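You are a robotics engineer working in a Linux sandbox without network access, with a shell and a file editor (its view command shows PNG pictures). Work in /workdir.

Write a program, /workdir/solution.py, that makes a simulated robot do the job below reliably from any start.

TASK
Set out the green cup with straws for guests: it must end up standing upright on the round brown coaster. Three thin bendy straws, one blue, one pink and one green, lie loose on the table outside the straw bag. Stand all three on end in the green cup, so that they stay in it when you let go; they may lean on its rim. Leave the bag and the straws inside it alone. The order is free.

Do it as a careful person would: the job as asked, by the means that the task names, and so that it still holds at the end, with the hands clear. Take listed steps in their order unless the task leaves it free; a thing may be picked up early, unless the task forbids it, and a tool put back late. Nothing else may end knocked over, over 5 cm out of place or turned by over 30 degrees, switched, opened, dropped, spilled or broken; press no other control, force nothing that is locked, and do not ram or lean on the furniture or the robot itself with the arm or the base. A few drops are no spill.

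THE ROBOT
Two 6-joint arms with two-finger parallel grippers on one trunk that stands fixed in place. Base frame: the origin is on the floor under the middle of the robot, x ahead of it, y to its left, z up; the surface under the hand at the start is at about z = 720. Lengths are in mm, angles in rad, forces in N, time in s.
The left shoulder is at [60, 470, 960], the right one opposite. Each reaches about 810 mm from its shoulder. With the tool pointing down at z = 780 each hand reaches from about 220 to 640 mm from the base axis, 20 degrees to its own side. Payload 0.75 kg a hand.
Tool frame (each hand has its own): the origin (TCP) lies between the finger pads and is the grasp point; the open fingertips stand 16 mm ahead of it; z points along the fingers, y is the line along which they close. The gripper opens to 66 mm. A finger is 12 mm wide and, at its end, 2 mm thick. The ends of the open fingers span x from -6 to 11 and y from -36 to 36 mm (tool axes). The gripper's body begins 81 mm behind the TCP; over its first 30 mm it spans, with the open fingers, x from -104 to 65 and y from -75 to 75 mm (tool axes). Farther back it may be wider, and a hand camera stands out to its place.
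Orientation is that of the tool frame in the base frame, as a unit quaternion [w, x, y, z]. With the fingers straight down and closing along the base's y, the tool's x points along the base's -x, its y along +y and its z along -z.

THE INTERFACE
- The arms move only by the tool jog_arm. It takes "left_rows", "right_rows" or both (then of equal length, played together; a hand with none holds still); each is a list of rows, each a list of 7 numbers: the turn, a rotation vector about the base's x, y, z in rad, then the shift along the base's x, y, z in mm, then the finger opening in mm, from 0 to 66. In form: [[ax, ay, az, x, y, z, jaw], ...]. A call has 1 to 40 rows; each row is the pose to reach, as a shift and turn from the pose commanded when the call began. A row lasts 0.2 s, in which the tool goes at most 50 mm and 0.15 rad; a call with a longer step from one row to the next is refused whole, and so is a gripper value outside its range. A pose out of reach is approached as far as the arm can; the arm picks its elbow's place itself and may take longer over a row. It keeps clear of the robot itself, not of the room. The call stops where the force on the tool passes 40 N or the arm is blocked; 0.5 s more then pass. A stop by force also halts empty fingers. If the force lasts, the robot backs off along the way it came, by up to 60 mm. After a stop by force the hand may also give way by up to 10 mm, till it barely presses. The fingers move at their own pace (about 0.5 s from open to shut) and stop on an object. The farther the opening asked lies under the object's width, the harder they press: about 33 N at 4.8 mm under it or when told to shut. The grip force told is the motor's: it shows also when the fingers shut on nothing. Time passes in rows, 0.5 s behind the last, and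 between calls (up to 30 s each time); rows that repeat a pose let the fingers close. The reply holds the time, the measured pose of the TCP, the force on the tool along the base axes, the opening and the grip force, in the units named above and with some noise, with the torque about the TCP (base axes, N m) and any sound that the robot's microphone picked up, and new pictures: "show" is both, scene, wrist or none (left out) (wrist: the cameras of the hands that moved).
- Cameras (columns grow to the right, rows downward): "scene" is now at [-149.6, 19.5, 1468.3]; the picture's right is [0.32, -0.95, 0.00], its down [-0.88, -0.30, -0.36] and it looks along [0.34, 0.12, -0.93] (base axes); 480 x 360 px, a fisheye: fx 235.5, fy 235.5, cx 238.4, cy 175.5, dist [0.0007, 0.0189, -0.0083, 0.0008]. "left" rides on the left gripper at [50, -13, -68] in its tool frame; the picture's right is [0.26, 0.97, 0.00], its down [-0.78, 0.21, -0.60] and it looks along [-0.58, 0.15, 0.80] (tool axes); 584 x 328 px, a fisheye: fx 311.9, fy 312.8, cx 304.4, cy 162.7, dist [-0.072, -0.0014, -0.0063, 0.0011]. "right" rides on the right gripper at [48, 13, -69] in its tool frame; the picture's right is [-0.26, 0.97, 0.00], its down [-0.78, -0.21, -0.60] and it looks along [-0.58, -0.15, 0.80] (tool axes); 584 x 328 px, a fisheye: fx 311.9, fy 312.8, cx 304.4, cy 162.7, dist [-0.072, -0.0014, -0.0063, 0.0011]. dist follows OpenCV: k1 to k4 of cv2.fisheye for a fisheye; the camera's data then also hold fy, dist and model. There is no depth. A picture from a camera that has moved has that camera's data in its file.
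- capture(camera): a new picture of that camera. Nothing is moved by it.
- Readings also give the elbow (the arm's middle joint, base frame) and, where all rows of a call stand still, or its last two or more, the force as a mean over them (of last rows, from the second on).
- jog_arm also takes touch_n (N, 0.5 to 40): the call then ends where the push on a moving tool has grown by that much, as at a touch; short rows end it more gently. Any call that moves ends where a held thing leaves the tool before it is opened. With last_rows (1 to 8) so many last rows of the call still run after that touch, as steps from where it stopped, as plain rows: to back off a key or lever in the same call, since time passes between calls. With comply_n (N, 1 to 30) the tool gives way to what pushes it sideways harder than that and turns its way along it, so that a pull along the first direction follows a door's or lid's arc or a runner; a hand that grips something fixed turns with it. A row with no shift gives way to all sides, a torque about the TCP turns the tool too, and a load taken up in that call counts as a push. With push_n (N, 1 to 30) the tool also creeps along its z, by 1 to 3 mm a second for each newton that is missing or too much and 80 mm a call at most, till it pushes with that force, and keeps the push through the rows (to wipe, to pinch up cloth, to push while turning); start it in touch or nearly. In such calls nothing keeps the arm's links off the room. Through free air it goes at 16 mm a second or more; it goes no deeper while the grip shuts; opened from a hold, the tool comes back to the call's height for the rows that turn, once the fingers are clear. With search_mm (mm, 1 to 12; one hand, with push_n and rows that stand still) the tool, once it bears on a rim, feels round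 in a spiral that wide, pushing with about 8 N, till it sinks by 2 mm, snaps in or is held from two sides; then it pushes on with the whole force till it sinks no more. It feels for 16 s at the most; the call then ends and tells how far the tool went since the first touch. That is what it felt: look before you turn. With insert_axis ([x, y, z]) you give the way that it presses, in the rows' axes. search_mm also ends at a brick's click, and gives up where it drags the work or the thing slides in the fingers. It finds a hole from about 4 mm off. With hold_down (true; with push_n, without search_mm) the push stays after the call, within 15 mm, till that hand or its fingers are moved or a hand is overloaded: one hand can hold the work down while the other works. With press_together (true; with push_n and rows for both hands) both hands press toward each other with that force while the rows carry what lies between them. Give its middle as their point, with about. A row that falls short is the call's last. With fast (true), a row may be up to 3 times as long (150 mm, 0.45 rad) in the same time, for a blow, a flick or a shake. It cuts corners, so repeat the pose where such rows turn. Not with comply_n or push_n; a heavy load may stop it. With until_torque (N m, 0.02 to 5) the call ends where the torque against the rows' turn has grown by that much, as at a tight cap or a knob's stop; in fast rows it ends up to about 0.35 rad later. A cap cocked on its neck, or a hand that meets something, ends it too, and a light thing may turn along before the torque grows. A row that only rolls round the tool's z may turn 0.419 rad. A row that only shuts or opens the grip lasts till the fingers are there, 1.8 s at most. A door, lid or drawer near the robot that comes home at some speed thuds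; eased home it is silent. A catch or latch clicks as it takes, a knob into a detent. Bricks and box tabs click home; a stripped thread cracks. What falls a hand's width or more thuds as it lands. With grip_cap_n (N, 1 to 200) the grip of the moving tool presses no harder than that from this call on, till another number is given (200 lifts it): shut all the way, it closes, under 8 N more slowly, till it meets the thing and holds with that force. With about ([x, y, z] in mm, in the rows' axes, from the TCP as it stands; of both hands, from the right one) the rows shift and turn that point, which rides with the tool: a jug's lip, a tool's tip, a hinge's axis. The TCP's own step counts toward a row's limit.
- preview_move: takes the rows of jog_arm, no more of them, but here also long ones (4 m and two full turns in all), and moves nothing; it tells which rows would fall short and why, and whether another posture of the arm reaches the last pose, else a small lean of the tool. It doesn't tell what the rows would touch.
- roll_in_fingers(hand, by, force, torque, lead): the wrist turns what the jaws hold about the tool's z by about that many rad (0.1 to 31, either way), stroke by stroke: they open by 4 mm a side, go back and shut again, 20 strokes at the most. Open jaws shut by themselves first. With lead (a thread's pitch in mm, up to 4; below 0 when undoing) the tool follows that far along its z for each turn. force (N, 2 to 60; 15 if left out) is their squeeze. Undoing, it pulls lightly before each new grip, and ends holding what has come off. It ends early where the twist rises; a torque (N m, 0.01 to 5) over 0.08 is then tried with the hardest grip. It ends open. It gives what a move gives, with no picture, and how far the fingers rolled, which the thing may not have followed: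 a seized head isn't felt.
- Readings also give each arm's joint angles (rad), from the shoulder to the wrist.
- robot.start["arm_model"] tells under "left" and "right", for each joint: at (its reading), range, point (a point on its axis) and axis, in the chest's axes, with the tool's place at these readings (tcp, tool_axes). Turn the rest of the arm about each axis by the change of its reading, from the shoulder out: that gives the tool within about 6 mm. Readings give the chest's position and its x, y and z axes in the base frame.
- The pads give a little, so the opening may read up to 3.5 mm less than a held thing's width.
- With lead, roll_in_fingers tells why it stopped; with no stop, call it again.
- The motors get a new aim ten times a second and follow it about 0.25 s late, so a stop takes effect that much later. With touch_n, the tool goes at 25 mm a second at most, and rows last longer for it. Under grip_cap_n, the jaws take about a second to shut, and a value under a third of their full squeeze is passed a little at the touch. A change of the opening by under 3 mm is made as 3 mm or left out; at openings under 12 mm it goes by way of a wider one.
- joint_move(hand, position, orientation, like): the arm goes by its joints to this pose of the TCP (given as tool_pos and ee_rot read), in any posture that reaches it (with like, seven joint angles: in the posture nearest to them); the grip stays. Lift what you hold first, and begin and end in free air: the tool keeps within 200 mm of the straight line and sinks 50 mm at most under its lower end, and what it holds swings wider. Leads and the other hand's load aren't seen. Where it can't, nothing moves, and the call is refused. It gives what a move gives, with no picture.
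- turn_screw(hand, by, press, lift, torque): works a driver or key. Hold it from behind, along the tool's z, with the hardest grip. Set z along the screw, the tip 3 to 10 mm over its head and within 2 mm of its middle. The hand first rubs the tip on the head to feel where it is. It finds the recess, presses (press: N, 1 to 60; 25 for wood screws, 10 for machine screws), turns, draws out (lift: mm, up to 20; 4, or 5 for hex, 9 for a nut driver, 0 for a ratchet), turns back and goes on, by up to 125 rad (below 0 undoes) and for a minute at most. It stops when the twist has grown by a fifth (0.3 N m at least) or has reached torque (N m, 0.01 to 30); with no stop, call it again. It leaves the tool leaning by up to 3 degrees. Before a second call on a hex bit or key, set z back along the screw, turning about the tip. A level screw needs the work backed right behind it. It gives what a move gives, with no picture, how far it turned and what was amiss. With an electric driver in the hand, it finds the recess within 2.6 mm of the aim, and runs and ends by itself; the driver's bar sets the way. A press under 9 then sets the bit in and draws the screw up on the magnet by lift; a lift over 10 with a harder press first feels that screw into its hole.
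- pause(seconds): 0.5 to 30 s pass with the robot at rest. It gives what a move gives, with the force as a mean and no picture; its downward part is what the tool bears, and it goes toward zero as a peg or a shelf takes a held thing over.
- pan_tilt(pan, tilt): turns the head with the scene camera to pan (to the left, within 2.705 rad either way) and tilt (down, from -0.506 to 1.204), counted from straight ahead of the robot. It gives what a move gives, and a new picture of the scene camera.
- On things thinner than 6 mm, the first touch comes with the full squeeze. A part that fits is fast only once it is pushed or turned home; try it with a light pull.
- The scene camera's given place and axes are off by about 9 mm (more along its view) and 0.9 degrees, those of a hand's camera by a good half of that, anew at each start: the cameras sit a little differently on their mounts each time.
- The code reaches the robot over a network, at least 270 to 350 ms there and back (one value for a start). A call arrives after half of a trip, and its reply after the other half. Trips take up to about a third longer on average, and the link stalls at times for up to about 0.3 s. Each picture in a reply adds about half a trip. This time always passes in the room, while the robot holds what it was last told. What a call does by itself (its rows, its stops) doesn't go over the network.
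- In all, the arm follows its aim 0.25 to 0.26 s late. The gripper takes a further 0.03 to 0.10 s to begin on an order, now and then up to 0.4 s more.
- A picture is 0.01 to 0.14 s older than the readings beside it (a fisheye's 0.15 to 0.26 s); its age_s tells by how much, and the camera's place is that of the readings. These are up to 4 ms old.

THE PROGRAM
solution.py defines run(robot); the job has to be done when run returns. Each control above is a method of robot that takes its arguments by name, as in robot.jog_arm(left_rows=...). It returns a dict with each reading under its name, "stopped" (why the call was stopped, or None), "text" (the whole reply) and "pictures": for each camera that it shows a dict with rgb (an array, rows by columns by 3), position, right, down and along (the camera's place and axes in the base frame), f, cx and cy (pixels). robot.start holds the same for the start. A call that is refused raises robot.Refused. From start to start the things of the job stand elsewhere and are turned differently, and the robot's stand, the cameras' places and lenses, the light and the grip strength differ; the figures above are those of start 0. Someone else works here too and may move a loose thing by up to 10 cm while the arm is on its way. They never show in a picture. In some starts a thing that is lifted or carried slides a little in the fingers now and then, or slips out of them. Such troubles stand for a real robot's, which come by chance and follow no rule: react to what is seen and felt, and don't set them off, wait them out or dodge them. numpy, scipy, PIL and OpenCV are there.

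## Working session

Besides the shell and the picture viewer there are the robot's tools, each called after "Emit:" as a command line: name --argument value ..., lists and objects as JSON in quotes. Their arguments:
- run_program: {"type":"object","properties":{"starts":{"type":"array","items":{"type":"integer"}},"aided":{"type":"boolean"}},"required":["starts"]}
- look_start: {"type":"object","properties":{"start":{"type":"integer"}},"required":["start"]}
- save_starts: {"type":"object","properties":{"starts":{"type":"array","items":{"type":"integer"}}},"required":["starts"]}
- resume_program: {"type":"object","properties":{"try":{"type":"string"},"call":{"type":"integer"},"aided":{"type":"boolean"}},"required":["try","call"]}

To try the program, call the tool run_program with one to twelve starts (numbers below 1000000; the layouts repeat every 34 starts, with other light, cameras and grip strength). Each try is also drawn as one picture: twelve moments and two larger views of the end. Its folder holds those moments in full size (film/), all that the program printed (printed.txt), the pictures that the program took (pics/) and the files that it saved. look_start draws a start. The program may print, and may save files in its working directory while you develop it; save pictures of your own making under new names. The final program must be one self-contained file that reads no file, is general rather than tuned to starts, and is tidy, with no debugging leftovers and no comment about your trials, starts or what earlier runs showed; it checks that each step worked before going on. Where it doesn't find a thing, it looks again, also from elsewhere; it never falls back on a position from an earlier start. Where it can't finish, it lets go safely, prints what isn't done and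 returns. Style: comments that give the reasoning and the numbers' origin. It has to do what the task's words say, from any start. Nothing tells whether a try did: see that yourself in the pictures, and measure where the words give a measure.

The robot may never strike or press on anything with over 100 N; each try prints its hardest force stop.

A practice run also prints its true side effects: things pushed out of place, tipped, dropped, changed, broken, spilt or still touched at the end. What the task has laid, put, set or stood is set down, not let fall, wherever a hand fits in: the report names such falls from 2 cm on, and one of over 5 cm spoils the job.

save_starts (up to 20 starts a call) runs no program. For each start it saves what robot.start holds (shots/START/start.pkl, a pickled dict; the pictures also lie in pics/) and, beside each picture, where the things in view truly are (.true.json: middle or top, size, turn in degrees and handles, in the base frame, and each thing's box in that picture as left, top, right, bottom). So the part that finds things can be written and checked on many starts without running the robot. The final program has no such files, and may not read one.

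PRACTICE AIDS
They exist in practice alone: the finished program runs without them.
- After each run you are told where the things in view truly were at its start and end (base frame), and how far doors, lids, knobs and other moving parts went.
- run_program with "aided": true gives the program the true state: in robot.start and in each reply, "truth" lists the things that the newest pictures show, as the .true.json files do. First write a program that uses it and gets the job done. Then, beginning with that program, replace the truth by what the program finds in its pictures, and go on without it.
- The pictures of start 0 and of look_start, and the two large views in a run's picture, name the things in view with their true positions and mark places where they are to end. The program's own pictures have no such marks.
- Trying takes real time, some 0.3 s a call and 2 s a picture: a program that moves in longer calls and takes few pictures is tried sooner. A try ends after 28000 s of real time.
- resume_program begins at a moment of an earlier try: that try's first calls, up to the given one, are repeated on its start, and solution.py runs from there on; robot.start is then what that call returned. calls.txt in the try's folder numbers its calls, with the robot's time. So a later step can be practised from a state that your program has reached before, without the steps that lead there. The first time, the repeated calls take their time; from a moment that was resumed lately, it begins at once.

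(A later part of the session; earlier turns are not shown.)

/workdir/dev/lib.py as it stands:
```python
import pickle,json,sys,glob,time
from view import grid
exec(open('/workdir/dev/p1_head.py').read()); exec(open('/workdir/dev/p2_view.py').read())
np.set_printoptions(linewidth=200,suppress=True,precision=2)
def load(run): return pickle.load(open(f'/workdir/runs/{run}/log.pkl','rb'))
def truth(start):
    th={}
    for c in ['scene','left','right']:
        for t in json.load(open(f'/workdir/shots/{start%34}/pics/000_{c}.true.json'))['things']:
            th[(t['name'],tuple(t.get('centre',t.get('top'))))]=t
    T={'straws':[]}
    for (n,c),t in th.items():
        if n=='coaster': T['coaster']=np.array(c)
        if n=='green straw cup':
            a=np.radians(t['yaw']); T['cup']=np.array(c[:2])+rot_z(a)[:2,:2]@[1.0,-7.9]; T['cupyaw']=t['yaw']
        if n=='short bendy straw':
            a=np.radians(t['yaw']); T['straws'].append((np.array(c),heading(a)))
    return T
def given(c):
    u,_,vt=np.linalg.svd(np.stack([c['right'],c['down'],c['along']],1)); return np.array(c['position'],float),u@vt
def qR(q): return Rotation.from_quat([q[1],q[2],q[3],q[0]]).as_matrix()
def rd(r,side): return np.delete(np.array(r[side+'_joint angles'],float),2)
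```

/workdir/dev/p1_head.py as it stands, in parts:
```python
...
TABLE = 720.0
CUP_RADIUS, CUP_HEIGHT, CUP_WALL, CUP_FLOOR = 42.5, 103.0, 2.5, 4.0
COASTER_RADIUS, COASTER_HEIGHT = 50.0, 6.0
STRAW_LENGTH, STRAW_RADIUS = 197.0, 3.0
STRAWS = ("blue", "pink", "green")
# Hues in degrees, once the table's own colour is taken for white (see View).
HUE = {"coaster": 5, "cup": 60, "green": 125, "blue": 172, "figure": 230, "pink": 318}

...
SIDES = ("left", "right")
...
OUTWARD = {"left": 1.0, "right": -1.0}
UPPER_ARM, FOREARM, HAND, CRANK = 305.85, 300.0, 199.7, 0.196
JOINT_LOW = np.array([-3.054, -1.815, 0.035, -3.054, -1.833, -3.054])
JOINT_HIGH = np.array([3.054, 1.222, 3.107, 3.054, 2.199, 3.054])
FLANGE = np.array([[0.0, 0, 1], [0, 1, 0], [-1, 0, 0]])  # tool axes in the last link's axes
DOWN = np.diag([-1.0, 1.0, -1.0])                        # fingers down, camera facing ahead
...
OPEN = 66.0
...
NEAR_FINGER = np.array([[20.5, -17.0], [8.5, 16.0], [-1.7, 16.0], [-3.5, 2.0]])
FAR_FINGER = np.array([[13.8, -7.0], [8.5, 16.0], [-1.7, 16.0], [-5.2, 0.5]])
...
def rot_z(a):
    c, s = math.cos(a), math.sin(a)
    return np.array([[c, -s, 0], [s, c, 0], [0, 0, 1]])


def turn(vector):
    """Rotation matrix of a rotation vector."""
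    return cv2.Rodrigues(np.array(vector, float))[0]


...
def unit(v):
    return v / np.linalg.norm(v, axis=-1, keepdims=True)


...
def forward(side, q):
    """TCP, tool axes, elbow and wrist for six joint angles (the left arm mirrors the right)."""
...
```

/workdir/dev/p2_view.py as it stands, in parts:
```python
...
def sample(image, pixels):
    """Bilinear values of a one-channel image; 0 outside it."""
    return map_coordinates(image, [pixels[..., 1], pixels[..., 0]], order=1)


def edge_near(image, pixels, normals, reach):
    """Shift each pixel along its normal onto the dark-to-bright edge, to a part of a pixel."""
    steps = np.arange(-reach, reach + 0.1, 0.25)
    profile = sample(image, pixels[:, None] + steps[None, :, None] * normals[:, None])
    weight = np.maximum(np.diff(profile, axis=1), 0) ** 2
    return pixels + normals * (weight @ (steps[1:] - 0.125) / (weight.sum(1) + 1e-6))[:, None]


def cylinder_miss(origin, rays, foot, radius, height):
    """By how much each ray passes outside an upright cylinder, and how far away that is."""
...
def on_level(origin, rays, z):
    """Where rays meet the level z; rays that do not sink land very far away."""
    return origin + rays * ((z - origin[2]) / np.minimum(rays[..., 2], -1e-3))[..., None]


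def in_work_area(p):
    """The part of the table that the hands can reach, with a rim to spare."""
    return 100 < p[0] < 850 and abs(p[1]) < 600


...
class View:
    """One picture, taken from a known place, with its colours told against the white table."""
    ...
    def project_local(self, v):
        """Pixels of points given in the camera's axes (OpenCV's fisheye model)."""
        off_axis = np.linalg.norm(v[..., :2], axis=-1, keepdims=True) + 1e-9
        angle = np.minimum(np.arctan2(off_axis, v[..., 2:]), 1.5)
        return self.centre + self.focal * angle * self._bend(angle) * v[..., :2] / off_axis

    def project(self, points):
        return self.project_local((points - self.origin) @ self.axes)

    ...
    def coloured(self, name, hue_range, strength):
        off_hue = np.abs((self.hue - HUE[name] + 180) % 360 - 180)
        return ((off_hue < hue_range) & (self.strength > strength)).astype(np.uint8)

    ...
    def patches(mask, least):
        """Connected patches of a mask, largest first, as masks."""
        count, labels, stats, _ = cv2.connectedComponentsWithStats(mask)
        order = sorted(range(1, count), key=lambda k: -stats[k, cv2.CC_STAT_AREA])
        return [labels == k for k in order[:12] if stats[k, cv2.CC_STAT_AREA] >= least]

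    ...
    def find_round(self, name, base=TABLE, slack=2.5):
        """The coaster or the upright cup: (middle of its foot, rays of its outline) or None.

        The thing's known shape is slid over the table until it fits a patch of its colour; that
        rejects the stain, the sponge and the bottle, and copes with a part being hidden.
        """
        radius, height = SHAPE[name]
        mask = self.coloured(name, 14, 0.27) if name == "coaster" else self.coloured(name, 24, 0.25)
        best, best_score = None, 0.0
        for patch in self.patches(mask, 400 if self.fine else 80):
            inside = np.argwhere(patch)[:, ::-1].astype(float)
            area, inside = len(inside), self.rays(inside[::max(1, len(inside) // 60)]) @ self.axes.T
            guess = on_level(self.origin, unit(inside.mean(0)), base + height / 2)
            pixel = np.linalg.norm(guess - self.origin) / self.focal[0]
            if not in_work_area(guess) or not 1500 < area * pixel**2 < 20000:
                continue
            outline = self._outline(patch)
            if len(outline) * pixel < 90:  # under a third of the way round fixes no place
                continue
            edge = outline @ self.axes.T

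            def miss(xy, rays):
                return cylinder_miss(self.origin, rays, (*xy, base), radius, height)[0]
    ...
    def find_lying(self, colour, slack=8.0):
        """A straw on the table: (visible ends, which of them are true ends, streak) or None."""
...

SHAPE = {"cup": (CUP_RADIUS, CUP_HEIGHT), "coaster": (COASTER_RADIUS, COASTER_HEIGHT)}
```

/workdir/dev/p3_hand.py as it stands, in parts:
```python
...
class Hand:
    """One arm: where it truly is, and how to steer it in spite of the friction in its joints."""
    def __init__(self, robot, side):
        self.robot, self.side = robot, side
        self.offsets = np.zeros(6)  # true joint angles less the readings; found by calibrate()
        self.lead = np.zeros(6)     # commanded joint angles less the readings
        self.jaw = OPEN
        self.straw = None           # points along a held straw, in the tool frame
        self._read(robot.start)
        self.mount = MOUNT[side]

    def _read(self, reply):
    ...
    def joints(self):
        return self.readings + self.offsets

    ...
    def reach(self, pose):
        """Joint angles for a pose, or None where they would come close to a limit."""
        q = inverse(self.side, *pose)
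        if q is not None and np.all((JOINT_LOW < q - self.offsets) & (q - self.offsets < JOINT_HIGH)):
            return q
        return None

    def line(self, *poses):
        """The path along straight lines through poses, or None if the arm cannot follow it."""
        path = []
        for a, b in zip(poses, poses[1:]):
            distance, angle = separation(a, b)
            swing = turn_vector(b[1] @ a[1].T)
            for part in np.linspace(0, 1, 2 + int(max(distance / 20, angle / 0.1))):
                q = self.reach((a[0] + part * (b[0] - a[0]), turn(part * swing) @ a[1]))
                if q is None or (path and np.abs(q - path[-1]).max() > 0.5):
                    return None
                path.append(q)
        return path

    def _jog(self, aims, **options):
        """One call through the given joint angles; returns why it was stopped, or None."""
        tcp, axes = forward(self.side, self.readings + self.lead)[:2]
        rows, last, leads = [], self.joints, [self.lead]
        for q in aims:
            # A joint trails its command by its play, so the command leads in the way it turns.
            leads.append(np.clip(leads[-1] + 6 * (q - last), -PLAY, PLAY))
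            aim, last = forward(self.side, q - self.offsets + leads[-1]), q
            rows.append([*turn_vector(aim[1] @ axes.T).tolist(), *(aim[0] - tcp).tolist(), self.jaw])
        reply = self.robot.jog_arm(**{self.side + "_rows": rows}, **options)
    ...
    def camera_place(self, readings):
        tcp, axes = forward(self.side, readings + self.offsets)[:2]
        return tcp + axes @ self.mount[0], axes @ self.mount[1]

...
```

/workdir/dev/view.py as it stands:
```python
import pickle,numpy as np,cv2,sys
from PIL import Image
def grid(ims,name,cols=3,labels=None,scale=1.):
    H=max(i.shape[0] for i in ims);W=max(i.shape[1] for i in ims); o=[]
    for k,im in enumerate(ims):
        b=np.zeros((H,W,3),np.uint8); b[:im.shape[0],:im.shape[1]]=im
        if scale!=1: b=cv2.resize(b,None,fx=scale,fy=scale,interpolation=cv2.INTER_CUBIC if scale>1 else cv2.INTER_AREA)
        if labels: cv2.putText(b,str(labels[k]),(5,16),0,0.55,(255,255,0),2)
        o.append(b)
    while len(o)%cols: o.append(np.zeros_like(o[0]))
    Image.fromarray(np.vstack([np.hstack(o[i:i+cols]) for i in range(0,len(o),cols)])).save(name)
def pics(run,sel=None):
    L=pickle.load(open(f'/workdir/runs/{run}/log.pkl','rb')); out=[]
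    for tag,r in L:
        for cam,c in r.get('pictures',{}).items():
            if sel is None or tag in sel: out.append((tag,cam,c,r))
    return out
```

```bash
cd /workdir/dev && python - <<'EOF'
s=open('p1_head.py').read()
s=s.replace('''JOINT_LOW = np.array([-3.054, -1.815, 0.035, -3.054, -1.833, -3.054])
JOINT_HIGH = np.array([3.054, 1.222, 3.107, 3.054, 2.199, 3.054])
''','''# The joints' ranges less 0.1; the elbow and the wrist also keep away from their straight
# postures, near which a small step of the tool takes a large one of the joints.
JOINT_LOW = np.array([-2.95, -1.7, 0.6, -2.95, 0.25, -2.95])
JOINT_HIGH = np.array([2.95, 1.12, 3.0, 2.95, 2.1, 2.95])
PLAY = np.radians([0.2, 0.9, 0.5, 0.3, 0.3, 0.3])  # by how much friction holds each joint back
''')
open('p1_head.py','w').write(s)
s=open('p3_hand.py').read()
s=s.replace('''        self.mount = MOUNT[side]
''','''        (tcp, axes), (origin, camera) = self.pose, stated_place(robot.start["pictures"][side])
        self.mount = (origin - tcp) @ axes, axes.T @ camera  # the camera in the tool frame
''')
open('p3_hand.py','w').write(s)
s=open('p2_view.py').read()
s=s.replace('''def in_work_area(p):''','''def stated_place(picture):
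    """A camera's place and axes as the robot states them, with the rounding taken out."""
    u, _, vt = np.linalg.svd(np.stack([picture["right"], picture["down"], picture["along"]], 1))
    return np.array(picture["position"], float), u @ vt


def in_work_area(p):''')
s=s.replace("not 1500 < area * pixel**2 < 20000","not 500 < area * pixel**2 < 20000").replace("self.patches(mask, 400 if self.fine else 80)","self.patches(mask, 200 if self.fine else 60)")
open('p2_view.py','w').write(s)
EOF
cat > p4_cal.py <<'EOF'

# ---------------------------------------------------------------------------------------------
# Calibration. The joints read up to 6 degrees wrong and the cameras sit a few mm off, while a
# straw is 6 mm thick. Both errors are fixed for a start, so one survey of the table finds them.

def fingertip_corners(hand, views):
    """The corners of the open fingertips: their places in the tool frame and their pixels."""
    # The fingers are the only thing that stays dark in all of a hand's pictures.
    image = np.percentile([v.level for v in views], 80, axis=0).astype(np.float32)
    contrast = np.log(image + 0.12)
    shifts = np.array(list(product(range(-36, 37), repeat=2)), float)[:, None]
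    places, pixels = [], []
    for outline, y in ((NEAR_FINGER, -OPEN / 2), (FAR_FINGER, OPEN / 2)):
        points = np.insert(outline, 1, y * OUTWARD[hand.side], axis=1)
        corners = views[0].project_local((points - hand.mount[0]) @ hand.mount[1])
        dots, normals = [], []
        for a, b in zip(corners, corners[1:]):
            normal = unit((b - a)[::-1] * (-1, 1))
            dots += list(np.linspace(a, b, 16)[2:-2])
            normals += 12 * [normal * np.sign(normal @ (a + b - corners[0] - corners[3]))]
        dots, normals = np.array(dots), np.array(normals)
        rise = (sample(contrast, dots + shifts + 2 * normals)
                - sample(contrast, dots + shifts - 2 * normals))
        dots += shifts[np.clip(rise, -0.3, 0.5).mean(1).argmax()]
        edges = edge_near(image, dots, normals, 5).reshape(3, 12, 2).astype(np.float32)
        lines = [cv2.fitLine(edge, cv2.DIST_L1, 0, 0.01, 0.01).ravel() for edge in edges]
        for a, b, point in zip(lines, lines[1:], points[1:]):
            way = np.linalg.lstsq(np.c_[a[:2], -b[:2]], b[2:] - a[2:], rcond=None)[0][0]
            pixels.append(a[2:] + way * a[:2])
            places.append(point)
    return np.array(places), np.array(pixels)


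class Sighting:
    """A thing seen in one view before calibration, when lengths may be a sixth off."""

    def __init__(self, view, name):
        self.view, self.name = view, name
        self.found = view.find_round(name, slack=4) if name in SHAPE else view.find_lying(name, 30)

    def place(self):
        """The thing's x, y and heading by this view alone."""
        if self.name in SHAPE:
            return np.array([*self.found[0][:2], 0.0])
        a, b = self.view.whole_straw(self.found)
        return np.array([*(a + b)[:2] / 2, math.atan2(*(b - a)[1::-1])])

    def misfit(self, origin, axes, place):
        """In pixels, weighted by how sharply each feature is found."""
        if self.name in SHAPE:
            rays = self.found[1][np.linspace(0, len(self.found[1]) - 1, 16).astype(int)] @ axes.T
            miss, way = cylinder_miss(origin, rays, (*place[:2], TABLE), *SHAPE[self.name])
            return 0.5 * miss / way * self.view.focal[0]
        _, true, streak = self.found
        ends = on_level(origin, streak.ends @ axes.T, TABLE + STRAW_RADIUS)
        scale = self.view.focal[0] / np.linalg.norm(ends - origin, axis=1)
        along, across = rot_z(place[2])[:2, :2].T @ (ends[:, :2] - place[:2]).T
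        too_far = along - STRAW_LENGTH / 2 * np.sign(along - along[::-1])
        return np.r_[1.5 * across * scale, 0.7 * (too_far * scale)[true]]


def calibrate(hands, views):
    """Make all views agree on where things are; returns the correction of the head's camera.

    The unknowns are each arm's joint offsets and camera mount, the head camera's place and the
    things' places. The things' known sizes set the scale, the fingertips tie camera to fingers.
    """
    sightings = [Sighting(view, name) for view in views for name in (*SHAPE, *STRAWS)]
    sightings = [s for s in sightings if s.found]
    names = sorted({s.name for s in sightings})
    places = np.array([next(s for s in sightings if s.name == n).place() for n in names])
    own = [[v for v in views if v.camera == hand.side] for hand in hands]
    corners = [fingertip_corners(hand, seen) for hand, seen in zip(hands, own)]
    mounts = [hand.mount for hand in hands]
    heads = [(v, v.origin, v.axes) for v in views if not v.fine]
    # How far off each unknown may be, after the robot's description.
    spread = np.array(2 * (6 * [0.05] + 3 * [4] + 3 * [0.006]) + 3 * [6] + 3 * [0.01]
                      + len(names) * [50, 50, 0.3])

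    def adopt(x):
        for hand, seen, mount, part in zip(hands, own, mounts, x[:24].reshape(2, 12)):
            hand.offsets, hand.mount = part[:6], (mount[0] + part[6:9], mount[1] @ turn(part[9:]))
            for view in seen:
                view.origin, view.axes = hand.camera_place(view.joints)
        for view, origin, axes in heads:
            view.origin, view.axes = origin + x[24:27], turn(x[27:30]) @ axes
        moved = places + x[30:].reshape(-1, 3)
        return [s.misfit(s.view.origin, s.view.axes, moved[names.index(s.name)]) for s in sightings]

    def misfit(x):
        parts = adopt(x) + [0.7 * x / spread]
        for hand, seen, (points, pixels) in zip(hands, own, corners):
            local = (points - hand.mount[0]) @ hand.mount[1]
            parts.append(0.7 * (seen[0].project_local(local) - pixels).ravel())
            # The offsets turn the tool by degrees but shift it by no more than some mm.
            q = seen[0].joints
            parts.append((forward(hand.side, q + hand.offsets)[0] - forward(hand.side, q)[0]) / 8)
        return np.concatenate(parts)

    x = np.zeros(len(spread))
    for loss, scale in (("soft_l1", 2), ("cauchy", 1), ("soft_l1", 1)):
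        x = least_squares(misfit, x, loss=loss, f_scale=scale, x_scale=spread, max_nfev=15).x
        if loss == "cauchy":  # what still does not fit was mistaken, or has been moved meanwhile
            sightings = [s for s, miss in zip(sightings, adopt(x)) if np.abs(miss).mean() < 2.5]
    adopt(x)
    fewest = min(sum(s.view.camera == hand.side for s in sightings) for hand in hands)
    return (x[24:27], turn(x[27:30])), fewest


def find_glasses(views):
    """Middles of the clear tumblers, told by the thin dark ring that their rims draw."""
    grid = np.stack(np.meshgrid(np.arange(200.0, 860, 2), np.arange(-600.0, 600, 2),
                                [TABLE + GLASS_HEIGHT], indexing="ij"), -1)[:, :, 0]
    ring = np.zeros((43, 43), np.float32)  # drawn in sixteenths of the grid's 2 mm cells
    cv2.circle(ring, (21 * 16, 21 * 16), int(GLASS_RADIUS * 8), 1.0, shift=4)
    score = np.zeros(grid.shape[:2])
    for view in (v for v in views if v.fine):
        thin = cv2.morphologyEx(np.log(view.level + 0.05), cv2.MORPH_BLACKHAT, np.ones((7, 7)))
        thin *= (view.strength < 0.25) & (cv2.dilate(view.level, np.ones((5, 5))) > 0.42)
        lines = cv2.dilate(sample(np.minimum(thin / 0.12, 1), view.project(grid)), np.ones((2, 2)))
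        score = np.maximum(score, cv2.filter2D(lines, -1, ring / ring.sum()))
    glasses = []
    while score.max() > 0.86:  # other clutter does not close the ring that far
        glasses.append(grid[np.unravel_index(score.argmax(), score.shape)])
        score[np.linalg.norm(grid - glasses[-1], axis=2) < 2 * GLASS_RADIUS] = 0
    return glasses

EOF
python - <<'EOF'
s=open('/workdir/dev/p2_view.py').read()
s=s.replace('''        return None


SHAPE = {"cup": (CUP_RADIUS, CUP_HEIGHT), "coaster": (COASTER_RADIUS, COASTER_HEIGHT)}
''','''        return None

    def whole_straw(self, found, former=None):
        """Both ends of a lying straw that may be partly hidden, counted from its surest end."""
        ends, true, _ = found
        along = unit(ends[1] - ends[0])
        middle = ends.mean(0)
        if any(true):
            k = min((k for k in (0, 1) if true[k]), key=lambda k: math.dist(ends[k], self.origin))
            middle = ends[k] + (0.5 - k) * STRAW_LENGTH * along
        elif former is not None:
            room = max(0, STRAW_LENGTH - math.dist(*ends)) / 2
            middle += np.clip((former.mean(0) - middle) @ along, -room, room) * along
        return middle + np.outer((-0.5, 0.5), STRAW_LENGTH * along)

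    def find_figure(self, cup):
        """The direction in which the purple figure sticks out of the cup, or None."""
        for patch in self.patches(self.coloured("figure", 22, 0.2) & (self.level > 0.2), 25):
            ray = unit(self.rays(np.argwhere(patch)[:, ::-1]).mean(0)) @ self.axes.T
            out = on_level(self.origin, ray, cup[2] + FIGURE_HEIGHT) - cup
            if abs(math.hypot(*out[:2]) - FIGURE_REACH) < 16:
                return math.atan2(out[1], out[0])
        return None
''')
open('/workdir/dev/p2_view.py','w').write(s)
s=open('/workdir/dev/p1_head.py').read()
s=s.replace('''STRAW_LENGTH, STRAW_RADIUS = 197.0, 3.0
''','''SHAPE = {"cup": (CUP_RADIUS, CUP_HEIGHT), "coaster": (COASTER_RADIUS, COASTER_HEIGHT)}
# The cup's outside bears a purple figure and, at these angles round from it, two loops.
FIGURE_REACH, FIGURE_HEIGHT = 54.0, 69.0
ORNAMENTS = np.radians([0.0, -36.0, 144.0])
GLASS_RADIUS, GLASS_HEIGHT = 38.5, 92.0
STRAW_LENGTH, STRAW_RADIUS = 197.0, 3.0
''').replace('"figure": 230','"figure": 227')
open('/workdir/dev/p1_head.py','w').write(s)
EOF
cat > t_cal.py <<'EOF'
exec(open('/workdir/dev/lib.py').read())
exec(open('/workdir/dev/p3_hand.py').read()); exec(open('/workdir/dev/p4_cal.py').read())
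class R: pass
for run in ['004_start1','004_start2','004_start6','004_start17']:
    L=load(run); r=R(); r.start=L[0][2]; hands=[Hand(r,s) for s in SIDES]; H=dict(zip(SIDES,hands)); V=[]
    for n,k,rep in L[1:]:
        if n=='pan_tilt': continue
        for cam,c in rep.get('pictures',{}).items():
            if cam=='scene': V.append(View(cam,c,*stated_place(c)))
            else: V.append(View(cam,c,*H[cam].camera_place(rd(rep,cam)),rd(rep,cam)))
    V=[V[0]]+[V[1+11*j+k] for j in (0,1) for k in (0,1,2,3,6,7)]
    t=time.time(); fix,few=calibrate(hands,V); T=truth(int(run.split('start')[1]))
    print(run,round(time.time()-t,1),few,[(np.degrees(h.offsets).round(1),h.mount[0].round(1)) for h in hands])
    cups=[(v,v.find_round('cup')) for v in V]
    print('  cup',[(f[0][:2]-T['cup']).round(1).tolist() for v,f in cups if f])
    print('  coaster',[(f[0][:2]-T['coaster'][:2]).round(1).tolist() for v in V for f in [v.find_round('coaster')] if f])
    c=next(f[0] for v,f in cups if f)
    print('  fig',T['cupyaw']+82,[round(math.degrees(a)) for v in V for a in [v.find_figure(c)] if a is not None],np.round(find_glasses(V)).tolist())
EOF
python t_cal.py
```

```text
004_start1 4.6 24 [(array([-1.2,  0.7, -1.3,  0.3,  3.7, -2.9]), array([ 43.6, -10.6, -74.6])), (array([ 1.8,  0.3, -0.8, -3.5, -1.4,  5.9]), array([ 51. ,  13.6, -74.4]))]
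  cup [[7.0, 5.7], [3.7, 7.3], [5.3, 7.7], [3.3, 6.0], [2.7, 9.3], [2.0, 9.3], [4.5, 12.6], [2.9, 13.0]]
  coaster [[1.9, 5.5], [3.3, 6.0], [3.3, 5.9], [3.9, 7.5], [4.8, 6.2], [3.7, 6.1], [3.7, 4.9], [4.8, 6.5], [3.2, 5.4], [3.4, 4.0], [4.8, 5.5], [3.6, 4.8], [3.3, 5.7]]
  fig 224.0 [-141, -142, -135, -138, -139, -141] [[612.0, -242.0, 812.0]]
004_start2 4.8 23 [(array([-0.3,  0.6, -1. ,  0.1, -1.6,  2.9]), array([ 50.6, -13.5, -72.6])), (array([ 0.9,  0.3, -0.5, -2.1, -3.4, -1.1]), array([ 51. ,  12.7, -71.9]))]
  cup [[19.3, 3.6], [14.6, 2.1], [16.0, 3.5], [13.8, 1.5], [15.5, 5.7], [13.7, 5.9], [14.1, 5.8]]
  coaster [[12.1, 0.7], [10.9, 0.9], [11.9, 2.2], [11.7, 1.2], [12.8, 1.3], [11.4, 1.3], [11.9, 0.5], [12.1, 0.7], [11.5, -0.6], [11.9, 0.3], [11.9, -0.1], [11.3, 0.1], [11.6, 1.2]]
  fig 223.0 [-141, -142, -141, -141, -141, -138, -141] [[558.0, -248.0, 812.0], [668.0, -236.0, 812.0], [674.0, -338.0, 812.0]]
004_start6 4.9 22 [(array([-0.2,  0.1, -0.1,  0.1,  1.6, -1. ]), array([ 42.9, -12.7, -65.6])), (array([-0.5, -0.1, -0. ,  1.4,  1. ,  1.1]), array([ 50.1,   8. , -70. ]))]
  cup [[-7.8, -0.1], [-2.5, 2.8], [0.7, -0.1], [-1.6, 0.7], [0.8, 2.6], [0.3, 4.4]]
  coaster [[-6.7, 1.6], [-3.4, 1.6], [-2.1, 0.7], [-1.8, 1.6], [-0.9, 0.6], [-1.5, 0.1], [-1.8, 0.1], [-2.1, -0.5], [-2.1, -0.5], [-1.7, -0.7], [-2.1, -1.8], [-1.8, 0.4], [-2.0, -0.7]]
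  fig -20.0 [-23] [[542.0, -298.0, 812.0]]
004_start17 5.8 15 [(array([ 1.2,  1.8, -2.6,  0.7, -1.8,  2.4]), array([ 50.6, -10.9, -73.5])), (array([-2. ,  1. , -0.1, -0.5,  1.3,  0.4]), array([ 46.8,  10. , -73.8]))]
  cup [[9.7, -16.9], [9.9, -16.6], [8.2, -15.4], [7.8, -18.4], [-2.2, 29.2], [4.2, 20.0], [1.5, 34.5]]
  coaster [[6.1, -19.9], [3.9, -17.0], [3.6, -18.0], [8.8, -21.5], [1.4, -15.0], [5.7, -21.5], [5.2, -18.7], [2.0, -19.5], [5.8, -22.0], [3.5, -23.7], [8.0, -25.2]]
  fig 131.0 [133, 134, 127] [[600.0, -312.0, 812.0], [484.0, -312.0, 812.0], [622.0, -600.0, 812.0], [590.0, -398.0, 812.0]]
```

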